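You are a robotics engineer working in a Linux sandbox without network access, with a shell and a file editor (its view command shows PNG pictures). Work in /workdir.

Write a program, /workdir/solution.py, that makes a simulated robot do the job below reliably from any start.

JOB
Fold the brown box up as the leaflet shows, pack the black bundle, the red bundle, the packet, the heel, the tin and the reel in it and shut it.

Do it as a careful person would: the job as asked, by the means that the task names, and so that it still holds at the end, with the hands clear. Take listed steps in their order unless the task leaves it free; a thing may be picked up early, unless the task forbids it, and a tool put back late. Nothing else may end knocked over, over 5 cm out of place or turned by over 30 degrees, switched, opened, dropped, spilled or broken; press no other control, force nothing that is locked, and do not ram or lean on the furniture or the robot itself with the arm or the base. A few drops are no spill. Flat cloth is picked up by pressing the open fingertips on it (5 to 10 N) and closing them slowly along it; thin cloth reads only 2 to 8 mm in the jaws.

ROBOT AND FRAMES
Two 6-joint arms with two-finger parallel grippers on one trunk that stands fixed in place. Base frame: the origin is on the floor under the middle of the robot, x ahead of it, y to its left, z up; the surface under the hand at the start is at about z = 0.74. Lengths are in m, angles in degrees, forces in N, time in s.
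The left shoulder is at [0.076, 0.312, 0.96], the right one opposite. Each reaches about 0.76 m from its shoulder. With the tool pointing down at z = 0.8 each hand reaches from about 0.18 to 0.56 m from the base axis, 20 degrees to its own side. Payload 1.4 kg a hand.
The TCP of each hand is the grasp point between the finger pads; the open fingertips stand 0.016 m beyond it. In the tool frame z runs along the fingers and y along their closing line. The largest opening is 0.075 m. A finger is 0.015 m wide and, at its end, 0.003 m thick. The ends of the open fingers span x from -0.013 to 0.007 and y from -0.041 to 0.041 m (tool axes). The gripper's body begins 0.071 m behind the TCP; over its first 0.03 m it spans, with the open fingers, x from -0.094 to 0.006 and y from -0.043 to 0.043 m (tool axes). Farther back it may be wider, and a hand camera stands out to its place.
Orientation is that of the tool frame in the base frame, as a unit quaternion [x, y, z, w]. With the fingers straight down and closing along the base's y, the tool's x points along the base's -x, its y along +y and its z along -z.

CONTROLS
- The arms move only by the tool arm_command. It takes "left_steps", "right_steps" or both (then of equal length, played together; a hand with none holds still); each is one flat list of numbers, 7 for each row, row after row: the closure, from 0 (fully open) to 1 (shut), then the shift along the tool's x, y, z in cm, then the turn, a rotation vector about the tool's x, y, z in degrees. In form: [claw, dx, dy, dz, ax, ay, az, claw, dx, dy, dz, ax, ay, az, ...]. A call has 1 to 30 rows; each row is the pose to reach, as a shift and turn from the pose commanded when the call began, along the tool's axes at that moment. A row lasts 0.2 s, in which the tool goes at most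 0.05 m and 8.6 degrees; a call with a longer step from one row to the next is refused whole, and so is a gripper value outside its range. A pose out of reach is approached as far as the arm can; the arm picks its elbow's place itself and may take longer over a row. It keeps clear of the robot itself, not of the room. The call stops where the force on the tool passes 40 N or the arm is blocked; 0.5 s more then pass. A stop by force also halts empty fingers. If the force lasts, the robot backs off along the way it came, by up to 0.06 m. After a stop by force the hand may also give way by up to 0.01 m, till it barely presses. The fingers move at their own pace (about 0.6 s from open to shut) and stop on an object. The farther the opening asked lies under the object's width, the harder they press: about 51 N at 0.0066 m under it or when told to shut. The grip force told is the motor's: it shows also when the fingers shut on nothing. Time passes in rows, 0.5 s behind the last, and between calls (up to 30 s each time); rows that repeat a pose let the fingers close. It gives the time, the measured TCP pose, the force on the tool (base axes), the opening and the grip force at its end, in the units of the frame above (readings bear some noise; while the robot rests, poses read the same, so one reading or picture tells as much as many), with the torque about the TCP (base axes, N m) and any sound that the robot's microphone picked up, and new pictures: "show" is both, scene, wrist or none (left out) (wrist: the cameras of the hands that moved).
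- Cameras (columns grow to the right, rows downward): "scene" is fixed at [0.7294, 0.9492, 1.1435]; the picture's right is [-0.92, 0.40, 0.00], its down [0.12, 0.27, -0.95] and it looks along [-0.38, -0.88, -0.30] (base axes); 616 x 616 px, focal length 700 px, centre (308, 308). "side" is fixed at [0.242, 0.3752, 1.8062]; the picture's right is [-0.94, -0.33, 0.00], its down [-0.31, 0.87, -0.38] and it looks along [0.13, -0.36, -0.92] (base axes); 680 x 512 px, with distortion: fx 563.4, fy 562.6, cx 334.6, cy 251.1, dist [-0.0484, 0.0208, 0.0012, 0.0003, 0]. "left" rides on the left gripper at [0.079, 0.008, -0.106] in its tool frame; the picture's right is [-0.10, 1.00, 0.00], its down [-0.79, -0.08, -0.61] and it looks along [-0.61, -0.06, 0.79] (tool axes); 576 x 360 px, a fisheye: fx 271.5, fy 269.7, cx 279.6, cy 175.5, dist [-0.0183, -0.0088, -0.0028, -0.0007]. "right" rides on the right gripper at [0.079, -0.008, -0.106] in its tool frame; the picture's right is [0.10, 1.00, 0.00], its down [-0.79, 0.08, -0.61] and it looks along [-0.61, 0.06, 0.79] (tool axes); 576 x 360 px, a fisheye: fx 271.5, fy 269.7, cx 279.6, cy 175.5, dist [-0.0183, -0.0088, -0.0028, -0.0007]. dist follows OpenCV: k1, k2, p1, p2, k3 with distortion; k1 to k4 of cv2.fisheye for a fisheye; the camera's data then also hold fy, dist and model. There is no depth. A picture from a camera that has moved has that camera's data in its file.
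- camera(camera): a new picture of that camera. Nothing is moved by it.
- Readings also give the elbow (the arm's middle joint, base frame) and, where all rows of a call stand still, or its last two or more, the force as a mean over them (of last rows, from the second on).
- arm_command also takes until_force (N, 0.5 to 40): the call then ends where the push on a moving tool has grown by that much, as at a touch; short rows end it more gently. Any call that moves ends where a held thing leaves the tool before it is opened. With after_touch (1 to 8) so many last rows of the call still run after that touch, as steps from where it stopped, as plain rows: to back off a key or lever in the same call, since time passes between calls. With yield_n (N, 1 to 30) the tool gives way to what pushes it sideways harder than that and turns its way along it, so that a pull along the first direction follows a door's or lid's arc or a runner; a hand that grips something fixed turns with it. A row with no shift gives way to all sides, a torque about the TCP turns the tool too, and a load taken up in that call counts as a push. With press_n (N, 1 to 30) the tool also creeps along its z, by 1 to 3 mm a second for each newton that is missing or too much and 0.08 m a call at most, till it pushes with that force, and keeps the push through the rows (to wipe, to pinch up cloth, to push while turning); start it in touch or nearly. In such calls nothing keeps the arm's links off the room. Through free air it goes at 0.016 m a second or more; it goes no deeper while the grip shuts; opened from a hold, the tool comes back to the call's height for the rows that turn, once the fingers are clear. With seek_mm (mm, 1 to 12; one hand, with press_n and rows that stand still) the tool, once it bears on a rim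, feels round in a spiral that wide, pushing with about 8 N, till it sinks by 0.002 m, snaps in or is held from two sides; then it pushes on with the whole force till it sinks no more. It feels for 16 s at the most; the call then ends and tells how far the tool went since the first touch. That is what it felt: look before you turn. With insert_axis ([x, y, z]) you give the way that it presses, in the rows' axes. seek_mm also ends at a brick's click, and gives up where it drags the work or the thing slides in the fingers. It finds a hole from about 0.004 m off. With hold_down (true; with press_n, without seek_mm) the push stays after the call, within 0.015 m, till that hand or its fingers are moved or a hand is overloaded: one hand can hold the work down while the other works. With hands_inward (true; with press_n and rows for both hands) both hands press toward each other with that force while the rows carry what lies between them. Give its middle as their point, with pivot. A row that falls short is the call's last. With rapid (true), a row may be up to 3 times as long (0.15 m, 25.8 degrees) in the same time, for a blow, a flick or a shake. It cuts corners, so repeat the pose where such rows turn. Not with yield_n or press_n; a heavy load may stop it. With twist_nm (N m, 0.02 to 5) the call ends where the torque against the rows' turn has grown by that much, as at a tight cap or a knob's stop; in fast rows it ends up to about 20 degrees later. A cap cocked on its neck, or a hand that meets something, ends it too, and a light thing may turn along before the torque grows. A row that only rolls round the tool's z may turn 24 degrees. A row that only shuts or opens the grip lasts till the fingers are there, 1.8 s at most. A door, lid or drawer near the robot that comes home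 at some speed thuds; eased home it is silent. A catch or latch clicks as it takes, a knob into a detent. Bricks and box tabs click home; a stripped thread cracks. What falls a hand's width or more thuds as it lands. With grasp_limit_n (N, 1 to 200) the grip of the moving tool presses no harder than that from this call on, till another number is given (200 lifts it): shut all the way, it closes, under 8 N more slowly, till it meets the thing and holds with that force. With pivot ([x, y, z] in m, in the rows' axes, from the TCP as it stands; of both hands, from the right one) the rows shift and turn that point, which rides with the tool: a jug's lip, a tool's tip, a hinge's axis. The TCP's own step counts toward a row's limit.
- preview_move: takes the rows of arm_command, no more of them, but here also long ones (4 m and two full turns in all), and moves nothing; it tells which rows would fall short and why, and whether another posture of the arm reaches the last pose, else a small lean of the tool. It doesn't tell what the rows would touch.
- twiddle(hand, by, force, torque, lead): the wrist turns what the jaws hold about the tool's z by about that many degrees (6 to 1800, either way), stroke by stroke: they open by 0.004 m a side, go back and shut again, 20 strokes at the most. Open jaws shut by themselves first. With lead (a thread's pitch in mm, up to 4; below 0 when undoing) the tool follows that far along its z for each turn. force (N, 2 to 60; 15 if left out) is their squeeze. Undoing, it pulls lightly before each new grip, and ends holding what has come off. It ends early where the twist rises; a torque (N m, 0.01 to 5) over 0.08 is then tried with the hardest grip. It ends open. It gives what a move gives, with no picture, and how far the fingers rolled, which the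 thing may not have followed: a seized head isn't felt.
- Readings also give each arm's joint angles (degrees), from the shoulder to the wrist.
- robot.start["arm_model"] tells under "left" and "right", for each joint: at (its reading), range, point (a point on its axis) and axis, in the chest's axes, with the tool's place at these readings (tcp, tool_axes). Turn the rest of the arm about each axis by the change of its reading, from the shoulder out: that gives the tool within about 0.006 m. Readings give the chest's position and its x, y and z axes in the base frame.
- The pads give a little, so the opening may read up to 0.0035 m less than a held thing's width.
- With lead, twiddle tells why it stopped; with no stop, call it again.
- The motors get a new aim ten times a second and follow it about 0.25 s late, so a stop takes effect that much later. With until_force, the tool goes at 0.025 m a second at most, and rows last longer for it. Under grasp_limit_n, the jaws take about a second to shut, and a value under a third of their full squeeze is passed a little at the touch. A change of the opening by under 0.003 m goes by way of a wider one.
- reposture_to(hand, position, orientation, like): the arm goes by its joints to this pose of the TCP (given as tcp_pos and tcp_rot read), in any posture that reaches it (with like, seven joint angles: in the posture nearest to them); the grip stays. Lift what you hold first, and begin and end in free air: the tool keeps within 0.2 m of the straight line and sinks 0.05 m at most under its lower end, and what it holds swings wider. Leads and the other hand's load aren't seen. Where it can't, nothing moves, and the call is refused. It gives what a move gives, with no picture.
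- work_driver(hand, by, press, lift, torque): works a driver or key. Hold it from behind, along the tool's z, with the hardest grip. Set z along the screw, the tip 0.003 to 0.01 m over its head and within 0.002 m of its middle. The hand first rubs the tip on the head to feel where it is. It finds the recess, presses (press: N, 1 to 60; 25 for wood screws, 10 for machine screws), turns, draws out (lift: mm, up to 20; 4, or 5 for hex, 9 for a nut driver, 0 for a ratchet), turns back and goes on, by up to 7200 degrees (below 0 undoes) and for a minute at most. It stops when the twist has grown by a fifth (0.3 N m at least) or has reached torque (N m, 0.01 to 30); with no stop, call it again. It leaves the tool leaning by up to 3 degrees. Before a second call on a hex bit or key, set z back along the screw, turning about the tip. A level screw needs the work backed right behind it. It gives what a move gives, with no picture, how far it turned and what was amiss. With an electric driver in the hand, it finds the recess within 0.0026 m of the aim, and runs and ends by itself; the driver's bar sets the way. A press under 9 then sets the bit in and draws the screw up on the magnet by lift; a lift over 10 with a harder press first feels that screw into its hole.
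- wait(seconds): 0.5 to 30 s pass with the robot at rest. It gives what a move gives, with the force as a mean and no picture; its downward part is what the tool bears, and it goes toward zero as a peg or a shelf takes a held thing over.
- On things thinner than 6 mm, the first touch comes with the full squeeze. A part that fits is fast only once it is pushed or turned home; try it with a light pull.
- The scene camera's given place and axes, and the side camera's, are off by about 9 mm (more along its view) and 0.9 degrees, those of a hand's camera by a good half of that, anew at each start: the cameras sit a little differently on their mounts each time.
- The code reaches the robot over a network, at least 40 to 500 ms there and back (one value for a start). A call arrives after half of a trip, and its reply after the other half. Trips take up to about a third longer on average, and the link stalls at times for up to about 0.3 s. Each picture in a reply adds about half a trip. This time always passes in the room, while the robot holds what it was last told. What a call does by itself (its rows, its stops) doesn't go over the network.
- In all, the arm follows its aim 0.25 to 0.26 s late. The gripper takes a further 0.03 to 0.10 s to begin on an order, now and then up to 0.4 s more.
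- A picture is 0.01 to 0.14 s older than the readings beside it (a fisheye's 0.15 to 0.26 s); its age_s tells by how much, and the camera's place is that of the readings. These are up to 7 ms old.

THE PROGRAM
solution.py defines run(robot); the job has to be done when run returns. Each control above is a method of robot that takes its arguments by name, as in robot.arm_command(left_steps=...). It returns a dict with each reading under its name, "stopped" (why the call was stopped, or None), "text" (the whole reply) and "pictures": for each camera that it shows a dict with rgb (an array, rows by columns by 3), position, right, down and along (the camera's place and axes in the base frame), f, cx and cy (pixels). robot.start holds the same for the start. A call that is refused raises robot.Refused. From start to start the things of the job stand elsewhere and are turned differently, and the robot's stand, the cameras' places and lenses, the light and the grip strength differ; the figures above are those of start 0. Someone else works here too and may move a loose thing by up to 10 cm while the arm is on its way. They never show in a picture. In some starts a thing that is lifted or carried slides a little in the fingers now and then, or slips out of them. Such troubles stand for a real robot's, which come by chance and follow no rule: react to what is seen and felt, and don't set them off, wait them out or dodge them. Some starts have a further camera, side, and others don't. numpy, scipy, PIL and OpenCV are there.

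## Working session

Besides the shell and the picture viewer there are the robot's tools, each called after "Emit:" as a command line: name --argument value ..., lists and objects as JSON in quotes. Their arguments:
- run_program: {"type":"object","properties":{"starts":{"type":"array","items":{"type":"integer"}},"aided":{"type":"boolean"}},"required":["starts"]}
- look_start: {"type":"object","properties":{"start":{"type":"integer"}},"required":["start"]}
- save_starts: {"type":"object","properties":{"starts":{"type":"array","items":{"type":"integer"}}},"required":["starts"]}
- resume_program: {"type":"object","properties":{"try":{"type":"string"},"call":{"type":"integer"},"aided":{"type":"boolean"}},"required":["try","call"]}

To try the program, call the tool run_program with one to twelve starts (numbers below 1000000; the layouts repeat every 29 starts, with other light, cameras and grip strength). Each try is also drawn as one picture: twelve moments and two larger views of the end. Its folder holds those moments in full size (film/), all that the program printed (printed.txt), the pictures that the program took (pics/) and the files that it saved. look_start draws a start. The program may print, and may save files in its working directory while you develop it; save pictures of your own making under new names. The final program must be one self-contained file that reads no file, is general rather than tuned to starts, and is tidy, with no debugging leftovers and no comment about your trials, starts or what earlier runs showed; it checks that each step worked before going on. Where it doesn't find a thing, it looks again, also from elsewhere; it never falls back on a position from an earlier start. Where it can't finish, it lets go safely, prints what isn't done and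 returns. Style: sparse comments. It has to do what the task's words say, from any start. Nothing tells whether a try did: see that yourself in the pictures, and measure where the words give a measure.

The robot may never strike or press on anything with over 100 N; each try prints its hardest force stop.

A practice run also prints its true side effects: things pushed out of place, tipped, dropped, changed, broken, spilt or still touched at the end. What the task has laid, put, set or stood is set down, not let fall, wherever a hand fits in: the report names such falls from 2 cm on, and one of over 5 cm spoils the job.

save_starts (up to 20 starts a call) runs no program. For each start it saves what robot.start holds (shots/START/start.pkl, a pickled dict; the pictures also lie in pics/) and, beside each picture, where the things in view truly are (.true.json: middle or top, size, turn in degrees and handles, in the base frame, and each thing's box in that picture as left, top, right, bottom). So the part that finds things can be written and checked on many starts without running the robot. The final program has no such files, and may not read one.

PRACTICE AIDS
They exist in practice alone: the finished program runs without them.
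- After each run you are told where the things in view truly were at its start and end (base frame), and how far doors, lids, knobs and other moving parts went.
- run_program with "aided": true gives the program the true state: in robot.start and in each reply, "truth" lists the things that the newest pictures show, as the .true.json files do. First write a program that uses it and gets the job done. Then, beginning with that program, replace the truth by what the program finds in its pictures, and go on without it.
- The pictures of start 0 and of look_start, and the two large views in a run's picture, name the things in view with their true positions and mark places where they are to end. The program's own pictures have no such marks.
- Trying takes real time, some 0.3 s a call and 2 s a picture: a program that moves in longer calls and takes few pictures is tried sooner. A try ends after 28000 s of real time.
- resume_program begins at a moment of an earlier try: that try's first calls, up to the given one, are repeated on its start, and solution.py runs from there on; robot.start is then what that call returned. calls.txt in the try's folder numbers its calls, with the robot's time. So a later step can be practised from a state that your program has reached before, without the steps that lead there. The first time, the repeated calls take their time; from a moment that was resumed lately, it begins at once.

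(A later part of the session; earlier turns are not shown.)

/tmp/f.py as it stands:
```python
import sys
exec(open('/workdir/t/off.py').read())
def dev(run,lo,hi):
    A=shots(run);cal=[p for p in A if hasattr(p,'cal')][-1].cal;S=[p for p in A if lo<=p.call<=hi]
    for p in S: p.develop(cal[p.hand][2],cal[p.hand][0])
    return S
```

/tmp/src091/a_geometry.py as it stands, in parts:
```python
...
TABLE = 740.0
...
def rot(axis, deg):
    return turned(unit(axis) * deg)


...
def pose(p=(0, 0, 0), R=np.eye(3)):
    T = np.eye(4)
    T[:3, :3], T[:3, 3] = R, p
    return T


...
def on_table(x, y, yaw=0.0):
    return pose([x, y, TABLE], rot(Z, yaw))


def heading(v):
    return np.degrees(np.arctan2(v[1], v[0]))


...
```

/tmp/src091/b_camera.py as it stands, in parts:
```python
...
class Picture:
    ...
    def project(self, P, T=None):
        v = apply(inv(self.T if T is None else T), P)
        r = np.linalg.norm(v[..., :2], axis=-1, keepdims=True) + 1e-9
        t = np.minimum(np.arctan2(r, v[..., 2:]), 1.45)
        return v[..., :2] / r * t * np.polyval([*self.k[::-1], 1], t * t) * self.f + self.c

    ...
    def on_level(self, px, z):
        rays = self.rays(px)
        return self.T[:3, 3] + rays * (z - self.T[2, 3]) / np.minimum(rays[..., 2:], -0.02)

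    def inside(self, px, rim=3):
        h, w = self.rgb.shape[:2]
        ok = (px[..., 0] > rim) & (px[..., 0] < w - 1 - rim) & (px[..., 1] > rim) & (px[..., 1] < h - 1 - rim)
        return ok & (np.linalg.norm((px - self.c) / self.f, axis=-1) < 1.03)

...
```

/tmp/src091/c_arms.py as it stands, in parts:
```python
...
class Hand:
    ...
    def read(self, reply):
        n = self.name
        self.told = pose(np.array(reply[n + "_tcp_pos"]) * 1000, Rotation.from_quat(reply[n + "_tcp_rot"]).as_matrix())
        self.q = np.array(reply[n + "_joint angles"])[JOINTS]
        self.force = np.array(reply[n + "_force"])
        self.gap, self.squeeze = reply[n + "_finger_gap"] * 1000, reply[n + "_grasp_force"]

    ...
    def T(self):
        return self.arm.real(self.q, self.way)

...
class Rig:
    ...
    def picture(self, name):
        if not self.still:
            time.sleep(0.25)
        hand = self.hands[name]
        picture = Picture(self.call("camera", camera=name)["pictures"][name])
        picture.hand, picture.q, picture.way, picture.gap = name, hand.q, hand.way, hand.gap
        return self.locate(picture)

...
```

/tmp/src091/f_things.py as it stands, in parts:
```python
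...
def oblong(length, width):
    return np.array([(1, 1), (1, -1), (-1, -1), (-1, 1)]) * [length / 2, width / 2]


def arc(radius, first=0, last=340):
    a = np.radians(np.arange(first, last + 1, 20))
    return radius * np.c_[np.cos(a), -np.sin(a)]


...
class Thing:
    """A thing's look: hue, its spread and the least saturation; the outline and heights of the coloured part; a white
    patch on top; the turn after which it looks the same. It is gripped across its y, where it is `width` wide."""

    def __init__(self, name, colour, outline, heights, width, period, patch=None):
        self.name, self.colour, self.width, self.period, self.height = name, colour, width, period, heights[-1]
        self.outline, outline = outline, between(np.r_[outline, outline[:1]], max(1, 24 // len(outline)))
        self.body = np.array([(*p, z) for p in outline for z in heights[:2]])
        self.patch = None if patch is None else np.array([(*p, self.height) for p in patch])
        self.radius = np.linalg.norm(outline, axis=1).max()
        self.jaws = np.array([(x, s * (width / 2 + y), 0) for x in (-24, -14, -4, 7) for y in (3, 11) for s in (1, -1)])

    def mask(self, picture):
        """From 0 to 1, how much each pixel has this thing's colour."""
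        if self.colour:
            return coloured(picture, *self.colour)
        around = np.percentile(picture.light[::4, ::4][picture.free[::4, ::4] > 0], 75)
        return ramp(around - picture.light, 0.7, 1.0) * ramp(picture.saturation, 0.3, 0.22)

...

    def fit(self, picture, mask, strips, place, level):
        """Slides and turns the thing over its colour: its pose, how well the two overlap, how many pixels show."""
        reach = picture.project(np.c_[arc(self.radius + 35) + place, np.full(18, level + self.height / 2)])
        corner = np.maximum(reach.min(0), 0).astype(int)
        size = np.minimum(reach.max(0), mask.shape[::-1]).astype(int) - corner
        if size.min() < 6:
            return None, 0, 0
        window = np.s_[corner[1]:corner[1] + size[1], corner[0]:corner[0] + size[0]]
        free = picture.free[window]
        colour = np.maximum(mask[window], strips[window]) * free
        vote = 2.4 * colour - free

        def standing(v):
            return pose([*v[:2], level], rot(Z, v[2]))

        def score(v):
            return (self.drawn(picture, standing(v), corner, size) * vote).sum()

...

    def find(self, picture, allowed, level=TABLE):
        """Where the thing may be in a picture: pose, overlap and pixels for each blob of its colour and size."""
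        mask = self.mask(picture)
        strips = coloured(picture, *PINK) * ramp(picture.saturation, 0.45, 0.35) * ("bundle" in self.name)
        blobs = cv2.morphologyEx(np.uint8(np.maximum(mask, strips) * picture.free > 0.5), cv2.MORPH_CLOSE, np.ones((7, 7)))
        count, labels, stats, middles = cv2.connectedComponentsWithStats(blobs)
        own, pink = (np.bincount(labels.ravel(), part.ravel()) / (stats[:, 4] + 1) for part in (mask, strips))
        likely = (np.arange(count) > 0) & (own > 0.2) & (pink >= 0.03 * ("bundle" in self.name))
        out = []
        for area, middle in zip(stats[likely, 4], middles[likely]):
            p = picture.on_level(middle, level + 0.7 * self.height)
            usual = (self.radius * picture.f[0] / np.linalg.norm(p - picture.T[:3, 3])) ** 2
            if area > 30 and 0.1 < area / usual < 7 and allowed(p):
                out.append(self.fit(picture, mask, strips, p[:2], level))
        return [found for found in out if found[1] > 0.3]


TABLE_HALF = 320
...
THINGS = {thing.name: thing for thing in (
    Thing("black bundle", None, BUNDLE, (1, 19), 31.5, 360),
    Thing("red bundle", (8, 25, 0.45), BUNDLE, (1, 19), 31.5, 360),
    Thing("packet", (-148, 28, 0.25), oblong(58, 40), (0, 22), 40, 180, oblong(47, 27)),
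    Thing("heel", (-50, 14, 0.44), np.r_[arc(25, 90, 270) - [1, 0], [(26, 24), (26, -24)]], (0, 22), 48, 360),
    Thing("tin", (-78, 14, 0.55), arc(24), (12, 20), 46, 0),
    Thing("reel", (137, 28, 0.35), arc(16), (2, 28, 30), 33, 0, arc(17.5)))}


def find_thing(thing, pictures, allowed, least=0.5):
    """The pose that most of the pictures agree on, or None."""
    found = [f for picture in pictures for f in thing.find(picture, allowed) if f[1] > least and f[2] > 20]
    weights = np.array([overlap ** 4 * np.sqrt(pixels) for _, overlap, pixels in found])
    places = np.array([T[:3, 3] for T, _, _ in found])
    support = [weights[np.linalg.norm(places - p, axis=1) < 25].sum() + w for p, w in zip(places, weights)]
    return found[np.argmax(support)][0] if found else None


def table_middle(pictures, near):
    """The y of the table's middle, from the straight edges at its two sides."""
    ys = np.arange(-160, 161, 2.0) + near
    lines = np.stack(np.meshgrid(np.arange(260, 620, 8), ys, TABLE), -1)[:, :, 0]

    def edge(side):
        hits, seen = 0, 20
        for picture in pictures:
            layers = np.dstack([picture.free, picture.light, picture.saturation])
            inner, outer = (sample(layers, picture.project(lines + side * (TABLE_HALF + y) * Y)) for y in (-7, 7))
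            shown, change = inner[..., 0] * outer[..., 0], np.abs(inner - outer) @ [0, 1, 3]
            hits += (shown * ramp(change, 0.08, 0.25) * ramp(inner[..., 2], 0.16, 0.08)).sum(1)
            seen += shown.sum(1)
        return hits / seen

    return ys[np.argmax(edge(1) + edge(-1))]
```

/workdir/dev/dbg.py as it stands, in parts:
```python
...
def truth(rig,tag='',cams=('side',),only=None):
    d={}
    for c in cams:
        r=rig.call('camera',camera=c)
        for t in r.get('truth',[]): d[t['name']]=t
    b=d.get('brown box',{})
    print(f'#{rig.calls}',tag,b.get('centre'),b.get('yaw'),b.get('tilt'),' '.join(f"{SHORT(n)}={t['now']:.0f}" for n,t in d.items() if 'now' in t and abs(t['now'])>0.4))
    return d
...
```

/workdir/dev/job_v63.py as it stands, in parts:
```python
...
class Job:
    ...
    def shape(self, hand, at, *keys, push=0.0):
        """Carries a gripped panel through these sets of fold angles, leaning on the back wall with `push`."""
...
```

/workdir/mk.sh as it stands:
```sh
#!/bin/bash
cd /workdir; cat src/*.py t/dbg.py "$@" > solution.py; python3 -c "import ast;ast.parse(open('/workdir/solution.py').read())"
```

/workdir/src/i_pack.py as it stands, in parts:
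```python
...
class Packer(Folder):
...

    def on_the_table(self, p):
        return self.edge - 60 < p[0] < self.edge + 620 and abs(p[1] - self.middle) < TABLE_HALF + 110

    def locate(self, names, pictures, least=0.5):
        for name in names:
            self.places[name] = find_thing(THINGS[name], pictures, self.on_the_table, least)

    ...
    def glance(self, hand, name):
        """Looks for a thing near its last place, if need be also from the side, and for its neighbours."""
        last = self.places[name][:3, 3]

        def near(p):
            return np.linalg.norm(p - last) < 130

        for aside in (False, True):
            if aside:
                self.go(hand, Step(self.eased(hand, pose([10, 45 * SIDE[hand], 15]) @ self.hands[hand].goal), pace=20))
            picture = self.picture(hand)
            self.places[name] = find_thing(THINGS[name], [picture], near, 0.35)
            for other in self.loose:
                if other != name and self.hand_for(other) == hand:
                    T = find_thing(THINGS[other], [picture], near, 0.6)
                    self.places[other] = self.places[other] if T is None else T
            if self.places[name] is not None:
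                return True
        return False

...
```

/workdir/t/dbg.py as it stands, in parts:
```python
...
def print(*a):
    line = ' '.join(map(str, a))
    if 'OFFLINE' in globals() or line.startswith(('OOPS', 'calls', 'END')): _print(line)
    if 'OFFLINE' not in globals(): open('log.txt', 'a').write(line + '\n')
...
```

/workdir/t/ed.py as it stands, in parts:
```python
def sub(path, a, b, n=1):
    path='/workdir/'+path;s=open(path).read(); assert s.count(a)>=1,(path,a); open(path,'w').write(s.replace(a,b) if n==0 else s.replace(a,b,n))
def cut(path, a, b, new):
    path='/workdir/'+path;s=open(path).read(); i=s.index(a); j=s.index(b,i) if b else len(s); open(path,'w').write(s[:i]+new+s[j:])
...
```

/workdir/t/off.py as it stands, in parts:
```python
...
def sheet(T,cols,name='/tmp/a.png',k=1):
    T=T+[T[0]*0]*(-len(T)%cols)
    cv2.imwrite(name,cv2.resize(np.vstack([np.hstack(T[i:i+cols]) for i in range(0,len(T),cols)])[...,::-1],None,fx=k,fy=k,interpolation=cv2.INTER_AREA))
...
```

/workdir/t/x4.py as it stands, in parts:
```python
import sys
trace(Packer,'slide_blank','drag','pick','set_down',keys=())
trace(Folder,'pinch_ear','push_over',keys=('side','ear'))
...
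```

View /tmp/a.png

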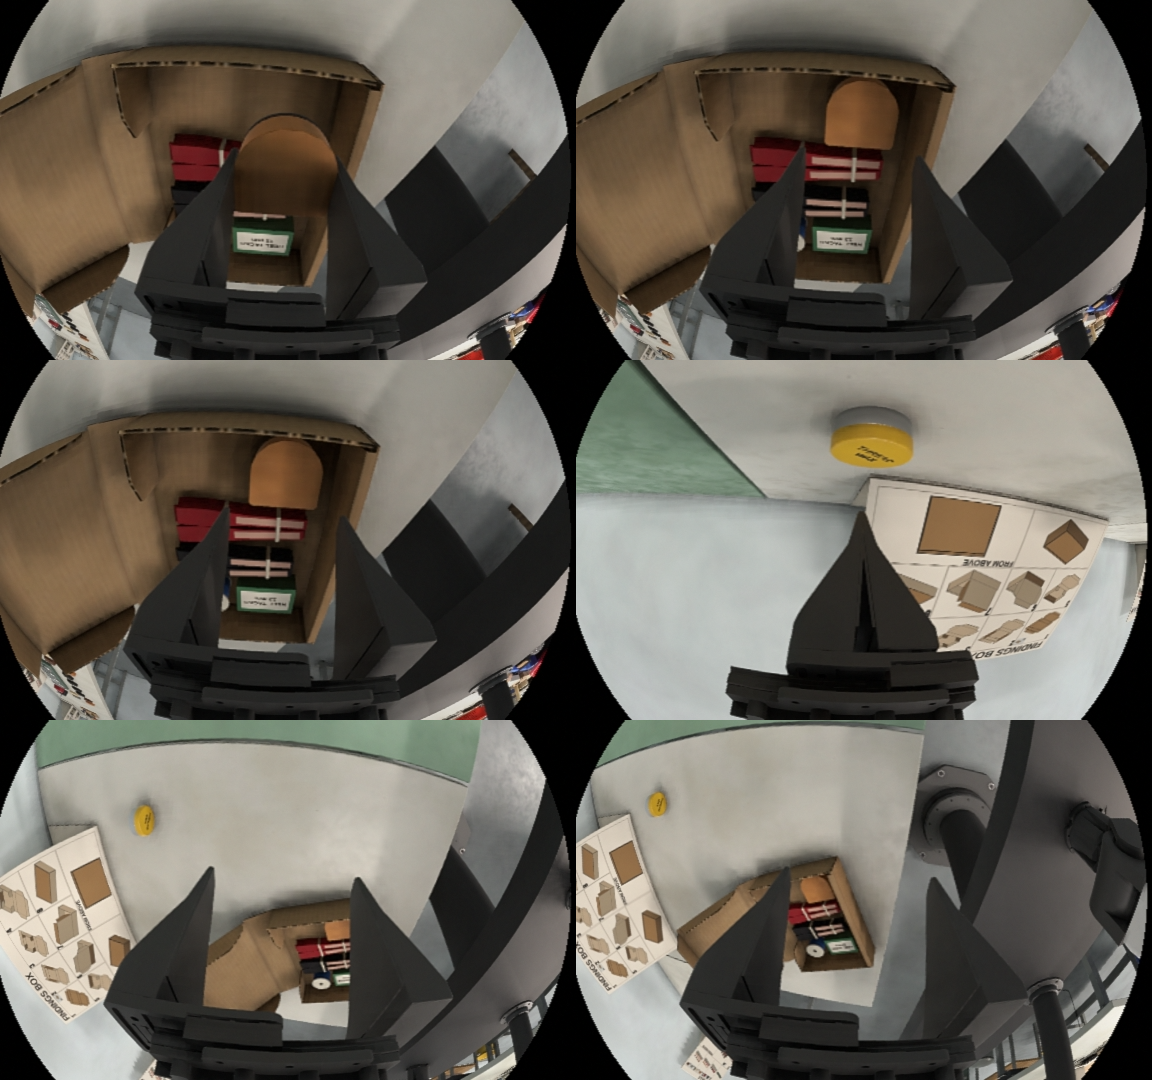

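```bash
cd /workdir && cat > /tmp/e2.py <<'EOF'
exec(open('/workdir/t/ed.py').read())
F='src/f_things.py'
sub(F,'''    """A thing's look: hue, its spread and the least saturation; the outline and heights of the coloured part; a white
    patch on top; the turn after which it looks the same. It is gripped across its y, where it is `width` wide."""
''','''    """A thing's look: hue, its spread and the least saturation; the outline and heights of the coloured part; the turn
    after which it looks the same; a pale part on top. It is gripped across its y, where it is `width` wide."""
''')
sub(F,"np.array([(*p, self.height) for p in patch])","np.array([(*p, z) for p in patch for z in heights[1:]])")
sub(F,'''    def fit(self, picture, mask, strips, place, level):''','''    def fit(self, picture, mask, strips, free, place):''')
sub(F,"np.full(18, level + self.height / 2)","np.full(18, TABLE + self.height / 2)")
sub(F,"        free = picture.free[window]\n","        free = free[window]\n")
sub(F,"return pose([*v[:2], level], rot(Z, v[2]))","return on_table(*v)")
sub(F,'''    def find(self, picture, allowed, level=TABLE):''','''    def find(self, picture, allowed, on_top):''')
sub(F,'''        mask = self.mask(picture)
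''','''        mask, free = self.mask(picture), picture.free
        if not self.colour:                             # what is dark beyond the table's edge tells nothing
            pixels = np.indices(free.shape[::-1]).T[2::4, 2::4]
            off = cv2.resize(np.float32(~on_top(picture.on_level(pixels, TABLE + 10))), free.shape[::-1])
            free = free * (1 - off * (mask > 0.2))
''')
sub(F,"np.maximum(mask, strips) * picture.free > 0.5","np.maximum(mask, strips) * free > 0.5")
sub(F,"p = picture.on_level(middle, level + 0.7 * self.height)","p = picture.on_level(middle, TABLE + 0.7 * self.height)")
sub(F,"self.fit(picture, mask, strips, p[:2], level)","self.fit(picture, mask, strips, free, p[:2])")
sub(F,'''    Thing("reel", (137, 28, 0.35), arc(16), (2, 28, 30), 33, 0, arc(17.5)))}
''','''    Thing("reel", (137, 28, 0.35), arc(16), (2, 28, 30), 33, 0, arc(17.5)))}
UPSIDE_DOWN = {"packet": Thing("packet", THINGS["packet"].colour, oblong(58, 40), (0, 22), 40, 180),
               "tin": Thing("tin", THINGS["tin"].colour, arc(24), (0, 8, 20), 46, 0, arc(22.5))}
''')
cut(F,'def find_thing(','def table_middle','''def find_thing(name, pictures, allowed, on_top, least):
    """The pose that most of the pictures agree on, or None."""
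    for looks in (THINGS, UPSIDE_DOWN):
        found = [f for picture in pictures if name in looks for f in looks[name].find(picture, allowed, on_top)
                 if f[1] > least and f[2] > 20]
        if found:
            weights = np.array([overlap ** 4 * np.sqrt(pixels) for _, overlap, pixels in found])
            places = np.array([T[:3, 3] for T, _, _ in found])
            return found[np.argmax((np.linalg.norm(places - places[:, None], axis=2) < 25) @ weights + weights)][0]
    return None


''')
sub(I,'''    def on_the_table(self, p):
        return self.edge - 60 < p[0] < self.edge + 620 and abs(p[1] - self.middle) < TABLE_HALF + 110
''','''    def on_the_table(self, P, spare=0):
        return (np.abs(P[..., 0] - self.edge - 280) < 340) & (np.abs(P[..., 1] - self.middle) < TABLE_HALF + spare)
''')
sub(I,"find_thing(THINGS[name], pictures, self.on_the_table, least)","find_thing(name, pictures, lambda p: self.on_the_table(p, 110), self.on_the_table, least)")
sub(I,"find_thing(THINGS[name], [picture], near, 0.35)","find_thing(name, [picture], near, self.on_the_table, 0.35)")
sub(I,"find_thing(THINGS[other], [picture], near, 0.6)","find_thing(other, [picture], near, self.on_the_table, 0.6)")
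EOF
cat t/ed.py; python3 /tmp/e2.py; grep -n "def on_table" -A4 src/a_geometry.py
cat > /tmp/f2.py <<'EOF'
exec(open('/tmp/f.py').read())
j=Packer.__new__(Packer);j.middle=-114;j.edge=255
for p in dev('091_start52',456,470):
    print(p.call,p.hand,[(T[:2,3].round().tolist(),round(heading(T[:3,0])),round(float(o),2),int(n)) for T,o,n in THINGS['black bundle'].find(p,lambda q:j.on_the_table(q,110),j.on_the_table)],p.truth.get('black bundle',{}).get('centre'),p.truth.get('black bundle',{}).get('yaw'))
j.middle=-22;j.edge=260
for p in dev('091_start69',599,633):
    print(p.call,p.hand,[[(T[:2,3].round().tolist(),round(float(o),2),int(n)) for T,o,n in L['tin'].find(p,lambda q:j.on_the_table(q,110),j.on_the_table)] for L in (THINGS,UPSIDE_DOWN)],p.truth.get('tin',{}).get('centre'))
EOF
python3 /tmp/f2.py
```

```text
def sub(path, a, b, n=1):
    path='/workdir/'+path;s=open(path).read(); assert s.count(a)>=1,(path,a); open(path,'w').write(s.replace(a,b) if n==0 else s.replace(a,b,n))
def cut(path, a, b, new):
    path='/workdir/'+path;s=open(path).read(); i=s.index(a); j=s.index(b,i) if b else len(s); open(path,'w').write(s[:i]+new+s[j:])
G,H,I,J='src/g_moves.py','src/h_fold.py','src/i_pack.py','src/j_job.py'
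65:def on_table(x, y, yaw=0.0):
66-    return pose([x, y, TABLE], rot(Z, yaw))
67-
68-
69-def heading(v):
456 left [([303.0, 174.0], 110, 0.69, 2773)] [0.297, 0.177, 0.75] 19.0
458 left [([302.0, 183.0], 110, 0.79, 1253)] [0.297, 0.177, 0.75] 19.0
461 left [([301.0, 188.0], 111, 0.76, 280)] [0.297, 0.177, 0.75] 19.0
462 right [] [0.297, 0.177, 0.75] 19.0
464 left [([302.0, 186.0], 108, 0.77, 421)] [0.297, 0.177, 0.75] 19.0
465 right [([296.0, 198.0], 109, 0.78, 96)] [0.297, 0.177, 0.75] 19.0
467 left [([302.0, 190.0], 109, 0.79, 909)] [0.297, 0.177, 0.75] 19.0
468 right [([276.0, 203.0], 127, 0.76, 0)] [0.297, 0.177, 0.75] 19.0
470 left [([304.0, 175.0], 110, 0.68, 2653)] [0.297, 0.177, 0.75] 19.0
599 left [[], []] [0.681, -0.229, 0.75]
600 right [[], [([690.0, -215.0], 0.34, 102)]] [0.681, -0.229, 0.75]
602 left [[], []] [0.681, -0.229, 0.75]
603 right [[], []] [0.681, -0.229, 0.75]
605 left [[], []] [0.681, -0.229, 0.75]
606 right [[], []] [0.681, -0.229, 0.75]
608 left [[], []] [0.681, -0.229, 0.75]
609 right [[], [([691.0, -216.0], 0.38, 105)]] [0.681, -0.229, 0.75]
611 left [[], []] [0.681, -0.229, 0.75]
612 right [[], []] [0.681, -0.229, 0.75]
614 left [[], []] [0.681, -0.229, 0.75]
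615 right [[], [([690.0, -214.0], 0.38, 135)]] [0.681, -0.229, 0.75]
617 left [[], []] [0.681, -0.229, 0.75]
618 right [[], []] [0.681, -0.229, 0.75]
620 left [[], []] [0.681, -0.229, 0.75]
621 right [[], []] [0.681, -0.229, 0.75]
623 left [[], []] [0.681, -0.229, 0.75]
624 right [[], []] [0.681, -0.229, 0.75]
626 left [[], []] [0.681, -0.229, 0.75]
627 right [[], []] [0.681, -0.229, 0.75]
629 left [[], []] [0.681, -0.229, 0.75]
630 right [[], [([693.0, -213.0], 0.39, 103)]] [0.681, -0.229, 0.75]
632 left [[], [([693.0, -228.0], 0.39, 121)]] [0.681, -0.229, 0.75]
```

```bash
cd /workdir && sed -i 's/free = free \* (1 - off \* (mask > 0.2))/free = free * (1 - 0.75 * off * (mask > 0.2))/; s/what is dark beyond the table.s edge tells nothing/what is dark beyond the table tells little/' src/f_things.py
cat > /tmp/f2.py <<'EOF'
exec(open('/tmp/f.py').read())
j=Packer.__new__(Packer);j.middle=-114;j.edge=255
for p in dev('091_start52',456,470):
    print(p.call,p.hand,[(T[:2,3].round().tolist(),round(heading(T[:3,0])),round(float(o),2),int(n)) for T,o,n in THINGS['black bundle'].find(p,lambda q:j.on_the_table(q,110),j.on_the_table)])
j.middle=-22;j.edge=260
S=[p for p in dev('091_start69',599,640) if p.hand=='right' or p.call>630]
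T=[]
for p in S:
    u=p.project(np.array([690,-218,750.])).astype(int)
    if p.inside(u[None],25)[0] and p.free[u[1],u[0]]: T.append(cv2.resize(p.rgb[u[1]-24:u[1]+24,u[0]-24:u[0]+24],None,fx=5,fy=5))
sheet(T,5)
for sat,h,r in ((.55,8,22.5),(.4,8,22.5),(.3,8,22.5),(.4,9,22.5),(.4,8,23.5),(.3,10,23)):
    L=Thing('tin',(-78,14,sat),arc(24),(0,h,20),46,0,arc(r))
    print(sat,h,r,[[round(float(o),2) for T,o,n in L.find(p,lambda q:j.on_the_table(q,110),j.on_the_table)] for p in S])
EOF
python3 /tmp/f2.py
```

```text
456 left [([301.0, 181.0], 109, 0.68, 3032)]
458 left [([301.0, 185.0], 110, 0.77, 1856)]
461 left [([295.0, 201.0], 111, 0.7, 444)]
462 right []
464 left [([302.0, 187.0], 109, 0.7, 631)]
465 right [([294.0, 202.0], 111, 0.81, 86)]
467 left [([301.0, 190.0], 108, 0.79, 930)]
468 right [([278.0, 203.0], 124, 0.75, 0)]
470 left [([301.0, 182.0], 109, 0.67, 2862)]
0.55 8 22.5 [[0.34], [], [], [0.38], [], [0.38], [], [], [], [], [0.39], [0.39]]
0.4 8 22.5 [[0.56], [0.42], [0.45], [0.58], [0.52], [0.56], [], [0.46], [0.39], [0.44], [0.58], [0.6]]
0.3 8 22.5 [[0.67], [0.59], [], [0.68], [0.64], [0.68], [], [0.64], [0.54], [0.62], [0.68], [0.72]]
0.4 9 22.5 [[0.51], [0.4], [0.41], [0.54], [0.47], [0.52], [], [0.42], [0.37], [0.41], [0.55], [0.55]]
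0.4 8 23.5 [[0.62], [0.53], [0.51], [0.65], [0.58], [0.64], [], [0.52], [], [0.52], [], [0.66]]
0.3 10 23 [[0.63], [0.56], [], [0.64], [0.61], [0.66], [], [0.58], [0.5], [0.58], [0.65], [0.67]]
```

View /tmp/a.png

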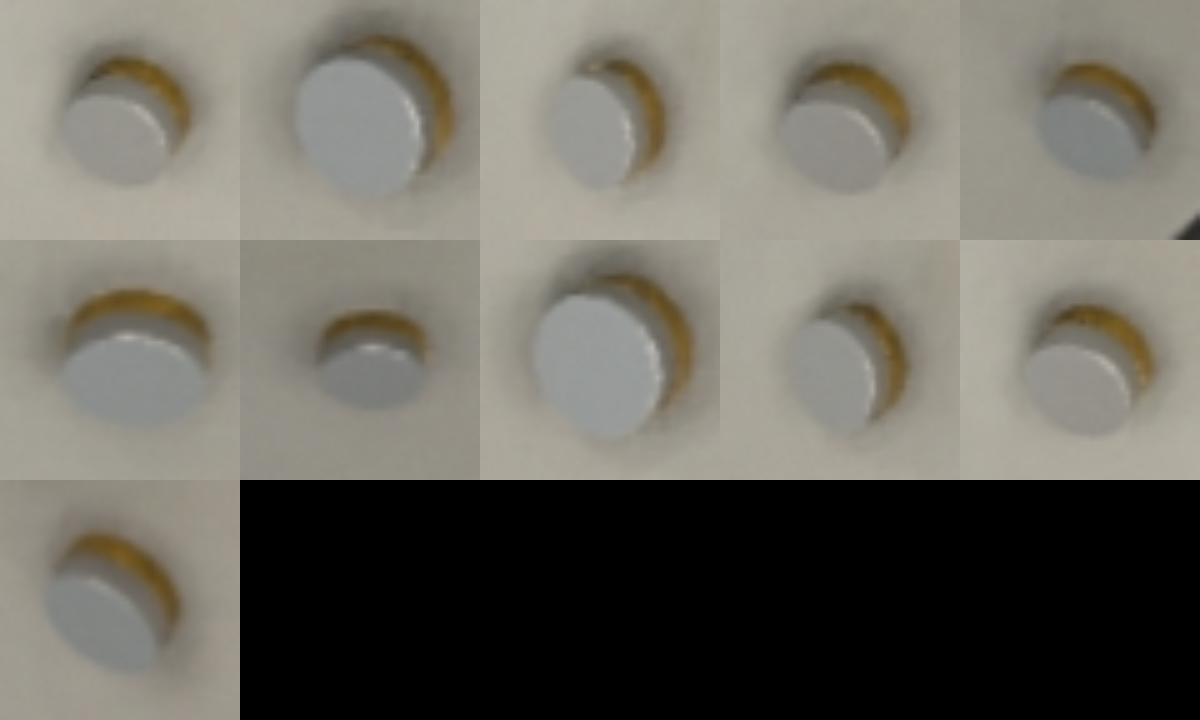

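```bash
cd /workdir && sed -i 's/"tin": Thing("tin", THINGS\["tin"\].colour, arc(24), (0, 8, 20), 46, 0, arc(22.5))/"tin": Thing("tin", (-78, 14, 0.37), arc(24), (0, 8, 20), 46, 0, arc(23))/' src/f_things.py && sed -i "s/'slide_blank','drag','pick','set_down'/'slide_blank','drag','pick','set_down','topple'/" t/x4.py && cat t/d3.py && timeout 550 python3 t/d3.py "[(355,-30)]" 2>&1 | tail -30 | cut -c1-200
```

```text
exec(open('/workdir/t/off.py').read())
import inspect
class _R:
    class Refused(Exception): pass
    start=ST
def _send(self,rows,*a):
    for n in rows[0]:
        H=self.hands[n];H.sent=rows[-1][n][0];H.q=H.aim;H.gap=max(2,75*(1-H.claw))
    return dict(stopped=None,text='')
Rig.send=_send;Rig.wait=Rig.resync=Rig.call=Rig.picture=Worker.look=Folder.check_grip=lambda s,*a,**k:None
def _lk(s,*a,**k):
    if inspect.stack(0)[1].function=='bend_flap' and s.angles['flap']==95: s.angles['flap']=100
Worker.look=_lk
_at=Worker.attempt
def fake(s,h,*a,**k):
    r=_at(s,h,*a,**k)
    if a[0].gap in (39,30) and a[0].push.any(): s.hands[h].gap=42
    return r
Worker.attempt=fake
_rows=Hand.rows;W={}
def rows(s,step):
    f=[x.function for x in inspect.stack(0)[3:8] if x.function not in('go','move','attempt','<module>','<listcomp>','fake','both','follow')];k=s.name[0]+':'+'<'.join(f[:2])
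    try: o=_rows(s,step)
    except Failed: W[k]=(-99,0);s.aim=s.aim;return [(s.sent,s.claw)]
    m=np.minimum(s.aim-s.arm.low,s.arm.high-s.aim);m[1]+=10
    if m.min()<W.get(k,(6,))[0]: W[k]=(int(m.min()),int(m.argmin()))
    return o
Hand.rows=rows
Packer.glance=lambda *a:True;Packer.locate=lambda s,*a:s.places.update(dict.fromkeys(SLOTS));Worker.picture=lambda *a:None
def pick(s,h,n,o): s.hands[h].gap=30;return 4
Packer.pick=pick
_rec=Packer.recover
def rec(s):
    import traceback;e=sys.exc_info()[1];print('  rec',e,[f.name for f in traceback.extract_tb(e.__traceback__)][-4:]);_rec(s)
Packer.recover=rec
LF=Folder.latch_front
for hx,hy in eval(sys.argv[1]):
    W.clear();j=Job(_R());j.box=j.home=on_table(hx,hy);j.park();j.edge=200;j.middle=0
    Folder.latch_front=lambda s,h,f=LF:(setattr(s.rig,'clicks',2),f(s,h))
    j.places={n:on_table(x,np.sign(SLOTS[n][1])*230) for n,x in zip(SLOTS,(720,320,480,320,700,480))}
    for f in (j.fold,j.fill,j.close):
        try: f()
        except Failed as e: print('FAILED',f.__name__,e)
    print(hx,hy,{k:v for k,v in W.items() if 'park' not in k})
FAILED close the lid does not stay shut
355 -30 {'r:shift_box<flap_in': (5, 5)}
```

```bash
cd /workdir && cat src/g_moves.py
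```

```text
# ---- looking and moving

# Fingertip places over the table with their leans, for the survey and for measuring the arms' errors.
WATCH = (335, 240, 250, 6, 24, 110)
SURVEY = [(300, 230, 255, 8, 0, 180), (470, 290, 225, 10, 0, 90), (310, 270, 250, 8, 0, 90), WATCH]
SEARCH = [(330, 130, 240, 10, 0, 150), (470, 200, 215, 25, 0, 180), (280, 340, 240, 0, 0, 130)]
TOUR = [(300, 200, 100, 0, 0, 150), (330, 80, 85, 0, 0, 180), (350, 25, 85, 15, 25, 180), (460, 40, 90, 15, 22, 180),
        (360, 130, 95, 10, 45, 180), (430, 130, 90, 22, 0, 180), (455, 110, 90, -4, 5, 160), (490, 220, 90, 0, 0, 110),
        (450, 50, 150, -8, 32, 110), (400, -30, 100, 28, 15, 90), (390, 75, 85, 0, 0, 90), (290, 10, 100, 0, 25, 90),
        (290, 70, 90, 8, -12, 80), (270, 140, 110, 0, 40, 95), WATCH]
CAMERA_SIGMA = np.repeat([2.5, 0.6], 3)
STANDING = [6, 6, 0.3, 0.2, 0.2, 2]                     # how far a box on the table may have moved unseen


class Worker:
    def __init__(self, robot):
        self.rig = Rig(robot)
        self.hands = self.rig.hands
        self.box, self.displaced, self.match, self.white = None, False, 0.0, {}
        self.angles, self.doubt = dict.fromkeys(HINGES, 0.0), dict.fromkeys(HINGES, 0.4)
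        self.offset = dict.fromkeys(HANDS, np.eye(4))

    def picture(self, hand):
        picture = self.rig.picture(hand)
        if self.white:
            picture.develop(self.white[hand], self.hands[hand].mount)
        return picture

    def survey(self, poses=SURVEY, hands=HANDS):
        pictures = []
        for place in poses:
            self.rig.move(**{h: [Step(self.over_table(h, *place), 75, pace=40, swing=True), Step()] for h in hands})
            pictures += map(self.picture, hands)
        return pictures

    def calibrate(self):
        """Measures the cameras' mounts and colours and the arms' errors, with the flat blank as the gauge."""
        def sight(pictures, box):
            return Sighting(pictures, box, self.angles, [0.01] * 6, self.doubt, np.repeat([15, 3], 3)).refine()

        pictures = self.survey()
        for name, hand in self.hands.items():
            own = [p for p in pictures if p.hand == name]
            self.white[name], hand.mount = find_white(own), fit_mount(own, hand.mount)
            for picture in own:
                self.rig.locate(picture).develop(self.white[name], hand.mount)
        for _ in range(3):
            box = search_box(pictures, on_table(400, 0), self.angles, 200, 60)
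            tours = [self.survey(TOUR, [hand]) for hand in HANDS]
            sightings = [sight([p], box) for p in pictures + tours[0] + tours[1]]
            good = [s for s in sightings if s.matched > 20 and s.share > 0.85]
            if min(sum(s.pictures[0].hand == hand for s in good) for hand in HANDS) >= 8:
                self.box, misses = calibrate(self.hands, good, box)
                if np.mean(misses > 4) < 0.08 and self.look().share > 0.8:
                    return [self.rig.locate(p) for p in pictures]
            for hand in self.hands.values():
                hand.arm.set_error(0 * hand.arm.error)
            pictures = self.survey()
        raise Failed("the flat blank was not found")

    def expect(self, doubt, angles):
        self.angles.update(angles)
        self.doubt.update(dict.fromkeys(angles, doubt))

    def look(self, *hands, near=False, tipped=False, scan=()):
        """Updates the box's pose and folds; `near` also keeps what the pictures show of each arm's error."""
        pictures = [self.picture(hand) for hand in hands or HANDS]

        def sight(box, sigma, **guess):
            doubt = self.doubt | dict.fromkeys(guess, 20)
            seen = Sighting(pictures, box, self.angles | guess, sigma, doubt, CAMERA_SIGMA).refine()
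            for hinge in scan:
                seen.scan(hinge, np.arange(-4, 126, 3.0))
            return seen

        seen = sight(self.box, [8, 8, 5, 3, 3, 4]) if tipped else sight(flat(self.box), STANDING)
        if seen.share < 0.85 and scan:
            sprung = sight(flat(self.box), STANDING, **{n: 0.6 * self.angles[n] for n in scan})
            if sprung.share > seen.share + 0.08:
                seen = sprung
        if seen.share < 0.7 and not tipped:
            wide = sight(search_box(pictures, flat(self.box), self.angles, 120, 30), [10, 10, 0.3, 0.2, 0.2, 4])
            if wide.share > seen.share + 0.15 and wide.matched > seen.matched:
                seen = wide
        self.displaced = apart(self.box, seen.box)[0] > 35
        self.box, self.angles, self.match = seen.box, seen.angles, seen.share
        self.doubt = {n: min(self.doubt[n], 2 + 1.5 * seen.doubt[n]) for n in HINGES}
        self.offset = dict.fromkeys(HANDS, np.eye(4))
        if near:
            self.offset.update({p.hand: p.T @ inv(camera) for p, camera in zip(pictures, seen.cameras)})
        return seen

    def aim(self, *hands, **how):
        """Looks from close by before a hand makes contact."""
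        self.look(*hands, near=True, **how)
        if self.displaced:
            raise Failed("the box is not where it was")

    def frame(self, hand):
        return self.offset[hand] @ self.box

    def at(self, hand, tip, z=-Z, x=-X, point=TIP, frame=None):
        m = MIRROR[hand]
        return (self.frame(hand) if frame is None else frame) @ tool(m * tip, m * z, m * x, m * point)

    def over_table(self, hand, x, y, z, *angles):
        return self.at(hand, [x, y, z], *lean(*angles), frame=on_table(0, 0))

    def way(self, hand, v):
        return self.frame(hand)[:3, :3] @ (MIRROR[hand] * v)

    def where(self, hand, point=TIP):
        return MIRROR[hand] * apply(inv(self.frame(hand)) @ self.hands[hand].T, MIRROR[hand] * point)

    def go(self, hand, *steps, squeeze=None):
        self.rig.move(squeeze, **{hand: steps})

    def attempt(self, hand, *steps, squeeze=None):
        try:
            self.go(hand, *steps, squeeze=squeeze)
        except Stopped:
            return False
        return True

    def eased(self, hand, T):
        """T with the fingers tipped away from the arm's foot as far as its reach demands."""
        arm, tip = self.hands[hand].arm, apply(T, TIP)
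        for deg in range(0, 61, 4):
            M = about(tip, np.cross(tip - arm.points[0], Z), deg) @ T
            q, room = arm.solve(M)
            if room > -np.inf and q[2] > 32 and q[3] < arm.high[3] - 4:
                return M
        return T

    def travel(self, hand, T, gap=None, height=110.0, pace=15.0):
        """Up, across and down to T."""
        A = self.hands[hand].goal
        top = max(TABLE + height, min(A[2, 3], T[2, 3]))
        up, over = (self.eased(hand, pose(Z * max(0, top - M[2, 3])) @ M) for M in (A, T))
        if self.hands[hand].astray:
            self.go(hand, Step(up, pace=20))
            self.rig.resync(hand)
        self.go(hand, Step(up, pace=20), Step(over, gap, pace=40, swing=True), Step(T, pace=pace))

    def park(self, *hands):
        for hand in hands or HANDS:
            H, T = self.hands[hand], self.over_table(hand, *WATCH)
            if apart(H.goal, T)[0] > 15:
                up = self.eased(hand, pose(Z * max(0, TABLE + 170 - H.goal[2, 3])) @ H.goal)
                self.go(hand, Step(up, pace=20), Step(T, pace=40, swing=True), Step(gap=75, rows=2))
                self.rig.resync(hand)

    def hold(self, hand, x, y, force, inward):
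        """Pins the bottom to the table."""
        leaning = lean(np.interp(x, [0, 100], [10, 15]), inward)
        self.travel(hand, self.at(hand, [x, y, 85], *leaning), 0)
        self.aim()
        self.go(hand, Step(self.at(hand, [x, y, 25], *leaning), pace=15), Step(self.at(hand, [x, y, -3], *leaning), pace=6))
        self.go(hand, Step(pose(-2 * Z) @ self.hands[hand].T, push=-force * Z, rows=3))

    def let_up(self, hand, by=25):
        self.go(hand, Step(rows=2), Step(self.eased(hand, pose(by * Z) @ self.hands[hand].goal), pace=10))

    def let_go(self, hand, gap=30, by=55):
        H = self.hands[hand]
        if H.push.any():
            self.attempt(hand, Step(H.T, rows=3))
        self.attempt(hand, Step(None, gap, rows=3))
        self.go(hand, Step(H.goal @ pose(-by * Z), pace=14))

    def against(self, hand, panel, angles, spot, z, x, away=0.0):
        """The pose in which the shut fingers touch a panel's outer face, their tip over this spot of the blank."""
        F, m = frames({**self.angles, **angles})[panel], MIRROR[hand]
        T = tool(apply(F, m * [*spot, 0]), m * z, m * x)
        P = apply(inv(F) @ T, FINGERS)
        depth = P[depth_in(PANELS[panel][3], P) > 0, 2].max()
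        T = pose(-(depth + away) * F[:3, 2]) @ T
        T = T @ pose(Z * max(0, 3.5 - apply(T, FINGERS)[:, 2].min()) / T[2, 2])
        return self.frame(hand) @ T, self.frame(hand)[:3, :3] @ F[:3, 2]

    def grip_on(self, hand, panel, angles, spot, into, flat_side):
        """The pose for gripping a panel at a spot of the blank, the fingers pointing along `into` on it."""
        F, m = frames({**self.angles, **angles})[panel], MIRROR[hand]
        return self.frame(hand) @ F @ tool(m * [*spot, MID], m * [*into, 0], m * [*flat_side, 0])

    def push_over(self, hand, panel, spot, leaning, end, force, back, dwell=0, also=lambda a: {}):
        """Pushes a panel round its crease, leaning on it as hard as it takes, and follows it as it springs back."""
        H, first, steps = self.hands[hand], self.angles[panel], []

        def at(a, away=0.0):
            return self.against(hand, panel, {panel: a, **also(a)}, spot, *leaning(a), away)

        for a in np.linspace(first, end, int((end - first) / 8) + 2):
            T, normal = at(a)
            steps.append(Step(T, push=normal * force * min(1, (a - first) / 20), pace=6))
        self.go(hand, *steps)
        most = 2.5 * force
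        for _ in range(6):
            self.go(hand, Step(T, push=normal * force, pace=5, rows=2))
            short = (apply(T, TIP) - H.tip) @ normal
            if short < 1.5 or force >= most:
                break
            force = min(most, force + 0.8 * short / H.give(normal))
        if dwell:
            self.rig.wait(dwell)
        self.go(hand, *[Step(at(a, 3)[0], pace=6) for a in np.linspace(end, end - back, 7)[1:]])
```

```bash
cd /workdir && ./mk.sh t/x4.py
```

```text
(no output)
```

Emit:
run_program --starts '[98,81,70,78,60,77,84,86,59,64,66,67]' --aided true

```text
start 98: the program ran to its end; ended at 1328 s after 631 calls; force stops 2, the hardest at 40 N; side effects: none; picture: runs/092_start98/film.png
truly, at the start (base frame, m): brown box middle [0.445, -0.01, 0.741], turned -90.0 degrees; black bundle middle [0.456, 0.185, 0.75], turned -95.0 degrees; brown box inside top [0.446, -0.01, 0.743], turned -90.0 degrees; red bundle middle [0.347, -0.236, 0.75], turned -147.0 degrees; packet middle [0.728, 0.161, 0.751], turned -18.0 degrees; heel middle [0.566, -0.228, 0.751], turned -13.0 degrees; tin middle [0.74, -0.229, 0.75], turned 52.0 degrees; reel middle [0.549, 0.257, 0.755], turned -16.0 degrees; brown box right front ear middle [0.339, -0.14, 0.741], turned to -0.0 degrees (shut 90.0, open 0.0); brown box right side middle [0.444, -0.141, 0.741], turned to 0.0 degrees (shut 90.0, open 0.0); brown box left front ear middle [0.34, 0.122, 0.741], turned to -0.0 degrees (shut 90.0, open 0.0); brown box front wall middle [0.341, -0.009, 0.741], turned to -0.0 degrees (shut 90.0, open 0.0); brown box wall top middle [0.313, -0.009, 0.741], turned to -0.0 degrees (shut 90.0, open 0.0); brown box inner wall middle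 [0.286, -0.009, 0.741], turned to -0.0 degrees (shut 90.0, open 0.0); brown box right back ear middle [0.547, -0.141, 0.741], turned to 0.0 degrees (shut 90.0, open 0.0); brown box left side middle [0.445, 0.121, 0.741], turned to 0.0 degrees (shut 90.0, open 0.0)
truly, at the end (base frame, m): brown box middle [0.393, -0.02, 0.741], turned -70.0 degrees; black bundle middle [0.389, 0.011, 0.753], turned -68.0 degrees; brown box inside top [0.395, -0.019, 0.743], turned -70.0 degrees; red bundle middle [0.404, -0.031, 0.753], turned -71.0 degrees; packet middle [0.346, 0.037, 0.754], turned 19.0 degrees; heel middle [0.381, -0.094, 0.754], turned 20.0 degrees; tin middle [0.438, -0.071, 0.753], turned 140.0 degrees; reel middle [0.4, 0.054, 0.758], turned -63.0 degrees; brown box right front ear middle [0.348, -0.119, 0.766], turned to 89.6 degrees (shut 90.0, open 0.0); brown box left side middle [0.356, 0.08, 0.766], turned to 89.7 degrees (shut 90.0, open 0.0); brown box left lid wing middle [0.362, 0.078, 0.768], turned to 89.4 degrees (shut 90.0, open 0.0); brown box right side middle [0.43, -0.12, 0.766], turned to 89.7 degrees (shut 90.0, open 0.0); brown box right lid wing middle [0.432, -0.114, 0.768], turned to 90.6 degrees (shut 90.0, open 0.0); brown box wall top middle [0.322, -0.046, 0.791], turned to 79.4 degrees (shut 90.0, open 0.0); brown box left back ear middle [0.437, 0.08, 0.766], turned to 89.4 degrees (shut 90.0, open 0.0); brown box front wall middle [0.318, -0.047, 0.766], turned to 89.5 degrees (shut 90.0, open 0.0)
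truly, parts that move: brown box right front ear turns from 90 (shut) to 0 (open) degrees: -0 at the start, -12.6 to 148.1 on the way, 89.6 at the end; brown box right side turns from 90 (shut) to 0 (open) degrees: 0 at the start, 0 to 140.6 on the way, 89.7 at the end; brown box left front ear turns from 90 (shut) to 0 (open) degrees: -0 at the start, -70 to 152.8 on the way, 89.6 at the end; brown box front wall turns from 90 (shut) to 0 (open) degrees: -0 at the start, -0.3 to 90.6 on the way, 89.5 at the end; brown box wall top turns from 90 (shut) to 0 (open) degrees: -0 at the start, -0 to 97.8 on the way, 79.4 at the end; brown box inner wall turns from 90 (shut) to 0 (open) degrees: -0 at the start, -0 to 110.7 on the way, 99.6 at the end; brown box right back ear turns from 90 (shut) to 0 (open) degrees: 0 at the start, -12.6 to 168.5 on the way, 93.4 at the end; brown box left side turns from 90 (shut) to 0 (open) degrees: 0 at the start, 0 to 158.2 on the way, 89.7 at the end
END ok back=nan lid=nan flap=nan
calls 631 pics 201 real 1250 cpu 123 start 08:09:56

start 81: the program ran to its end; ended at 1505 s after 613 calls; force stops 0; side effects: none; picture: runs/092_start81/film.png
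truly, at the start (base frame, m): brown box middle [0.429, -0.105, 0.741], turned -91.0 degrees; black bundle middle [0.298, 0.128, 0.75], turned 73.0 degrees; brown box inside top [0.431, -0.105, 0.743], turned -91.0 degrees; red bundle middle [0.415, -0.344, 0.75], turned -152.0 degrees; packet middle [0.61, 0.076, 0.751], turned -44.0 degrees; heel middle [0.277, -0.389, 0.751], turned -169.0 degrees; tin middle [0.661, -0.352, 0.75], turned 41.0 degrees; reel middle [0.472, 0.095, 0.755], turned 97.0 degrees; brown box right front ear middle [0.322, -0.233, 0.741], turned to -0.0 degrees (shut 90.0, open 0.0); brown box right side middle [0.427, -0.236, 0.741], turned to 0.0 degrees (shut 90.0, open 0.0); brown box wall top middle [0.298, -0.102, 0.741], turned to -0.0 degrees (shut 90.0, open 0.0); brown box front wall middle [0.326, -0.103, 0.741], turned to -0.0 degrees (shut 90.0, open 0.0); brown box inner wall middle [0.27, -0.101, 0.741], turned to -0.0 degrees (shut 90.0, open 0.0); brown box right back ear middle [0.53, -0.238, 0.741], turned to 0.0 degrees (shut 90.0, open 0.0); brown box back wall middle [0.533, -0.107, 0.741], turned to -0.0 degrees (shut 90.0, open 0.0); brown box left front ear middle [0.327, 0.028, 0.741], turned to -0.0 degrees (shut 90.0, open 0.0)
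truly, at the end (base frame, m): brown box middle [0.39, -0.021, 0.741], turned -68.0 degrees; black bundle middle [0.386, 0.012, 0.753], turned 112.0 degrees; brown box inside top [0.392, -0.02, 0.743], turned -68.0 degrees; red bundle middle [0.405, -0.03, 0.753], turned -70.0 degrees; packet middle [0.346, 0.037, 0.754], turned 21.0 degrees; heel middle [0.384, -0.095, 0.754], turned 22.0 degrees; tin middle [0.442, -0.075, 0.753], turned 134.0 degrees; reel middle [0.404, 0.053, 0.758], turned 1.0 degrees; brown box right front ear middle [0.348, -0.121, 0.766], turned to 89.6 degrees (shut 90.0, open 0.0); brown box left side middle [0.35, 0.078, 0.766], turned to 89.7 degrees (shut 90.0, open 0.0); brown box left lid wing middle [0.357, 0.075, 0.768], turned to 91.3 degrees (shut 90.0, open 0.0); brown box right side middle [0.43, -0.12, 0.766], turned to 89.7 degrees (shut 90.0, open 0.0); brown box wall top middle [0.319, -0.049, 0.791], turned to 80.8 degrees (shut 90.0, open 0.0); brown box right lid wing middle [0.432, -0.114, 0.768], turned to 90.5 degrees (shut 90.0, open 0.0); brown box left back ear middle [0.431, 0.081, 0.766], turned to 89.4 degrees (shut 90.0, open 0.0); brown box front wall middle [0.316, -0.05, 0.766], turned to 89.5 degrees (shut 90.0, open 0.0)
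truly, parts that move: brown box right front ear turns from 90 (shut) to 0 (open) degrees: -0 at the start, -13 to 147.4 on the way, 89.6 at the end; brown box right side turns from 90 (shut) to 0 (open) degrees: 0 at the start, 0 to 140.8 on the way, 89.7 at the end; brown box wall top turns from 90 (shut) to 0 (open) degrees: -0 at the start, -0 to 98.2 on the way, 80.8 at the end; brown box front wall turns from 90 (shut) to 0 (open) degrees: -0 at the start, -0 to 90.6 on the way, 89.5 at the end; brown box inner wall turns from 90 (shut) to 0 (open) degrees: -0 at the start, -0 to 109.7 on the way, 98.3 at the end; brown box right back ear turns from 90 (shut) to 0 (open) degrees: 0 at the start, -13 to 165.7 on the way, 92 at the end; brown box back wall turns from 90 (shut) to 0 (open) degrees: -0 at the start, -0.9 to 90.6 on the way, 87.6 at the end; brown box left front ear turns from 90 (shut) to 0 (open) degrees: -0 at the start, -70.1 to 152.3 on the way, 89.6 at the end
END ok back=nan lid=nan flap=nan
calls 613 pics 201 real 1342 cpu 117 start 08:10:25

start 70: the program ran to its end; ended at 1562 s after 644 calls; force stops 1, the hardest at 40 N; side effects: none; picture: runs/092_start70/film.png
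truly, at the start (base frame, m): brown box middle [0.421, -0.015, 0.741], turned -104.0 degrees; black bundle middle [0.346, 0.269, 0.75], turned 101.0 degrees; brown box inside top [0.423, -0.015, 0.743], turned -104.0 degrees; red bundle middle [0.406, -0.342, 0.75], turned 6.0 degrees; packet middle [0.383, 0.193, 0.751], turned -18.0 degrees; heel middle [0.567, -0.279, 0.751], turned 172.0 degrees; tin middle [0.67, -0.285, 0.75], turned -42.0 degrees; reel middle [0.65, 0.134, 0.755], turned 91.0 degrees; yellow duster middle [0.373, -0.627, 0.74]; brown box left front ear middle [0.351, 0.138, 0.741], turned to -0.0 degrees (shut 90.0, open 0.0); brown box left side middle [0.453, 0.113, 0.741], turned to 0.0 degrees (shut 90.0, open 0.0)
truly, at the end (base frame, m): brown box middle [0.4, -0.01, 0.741], turned -68.0 degrees; black bundle middle [0.394, 0.019, 0.753], turned 112.0 degrees; brown box inside top [0.402, -0.009, 0.743], turned -68.0 degrees; red bundle middle [0.412, -0.022, 0.753], turned 111.0 degrees; packet middle [0.352, 0.043, 0.754], turned 22.0 degrees; heel middle [0.397, -0.087, 0.754], turned -157.0 degrees; tin middle [0.454, -0.061, 0.753], turned 49.0 degrees; reel middle [0.408, 0.067, 0.758], turned 47.0 degrees; brown box right front ear middle [0.359, -0.11, 0.766], turned to 89.6 degrees (shut 90.0, open 0.0); brown box left side middle [0.359, 0.089, 0.766], turned to 89.7 degrees (shut 90.0, open 0.0); brown box left lid wing middle [0.366, 0.086, 0.768], turned to 91.0 degrees (shut 90.0, open 0.0); brown box wall top middle [0.33, -0.039, 0.791], turned to 80.6 degrees (shut 90.0, open 0.0); brown box right side middle [0.441, -0.108, 0.766], turned to 89.7 degrees (shut 90.0, open 0.0); brown box right lid wing middle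 [0.443, -0.102, 0.768], turned to 90.7 degrees (shut 90.0, open 0.0); brown box left back ear middle [0.44, 0.092, 0.766], turned to 89.4 degrees (shut 90.0, open 0.0); brown box front wall middle [0.327, -0.04, 0.766], turned to 89.5 degrees (shut 90.0, open 0.0)
truly, parts that move: brown box left front ear turns from 90 (shut) to 0 (open) degrees: -0 at the start, -67.5 to 148.2 on the way, 89.6 at the end; brown box left side turns from 90 (shut) to 0 (open) degrees: 0 at the start, 0 to 157.4 on the way, 89.7 at the end; brown box right front ear turns from 90 (shut) to 0 (open) degrees: -0 at the start, -14.1 to 149 on the way, 89.6 at the end; brown box right side turns from 90 (shut) to 0 (open) degrees: 0 at the start, 0 to 141.3 on the way, 89.7 at the end; brown box right back ear turns from 90 (shut) to 0 (open) degrees: 0 at the start, -14.1 to 168.1 on the way, 86.5 at the end; brown box inner wall turns from 90 (shut) to 0 (open) degrees: -0 at the start, -0 to 109.5 on the way, 98.5 at the end; brown box wall top turns from 90 (shut) to 0 (open) degrees: -0 at the start, -0 to 98.1 on the way, 80.6 at the end; brown box front wall turns from 90 (shut) to 0 (open) degrees: -0 at the start, -0 to 90.7 on the way, 89.5 at the end
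END ok back=nan lid=nan flap=nan
calls 644 pics 210 real 1397 cpu 122 start 08:10:58

start 78: the program ran to its end; ended at 1416 s after 688 calls; force stops 1, the hardest at 40 N; side effects: none; picture: runs/092_start78/film.png
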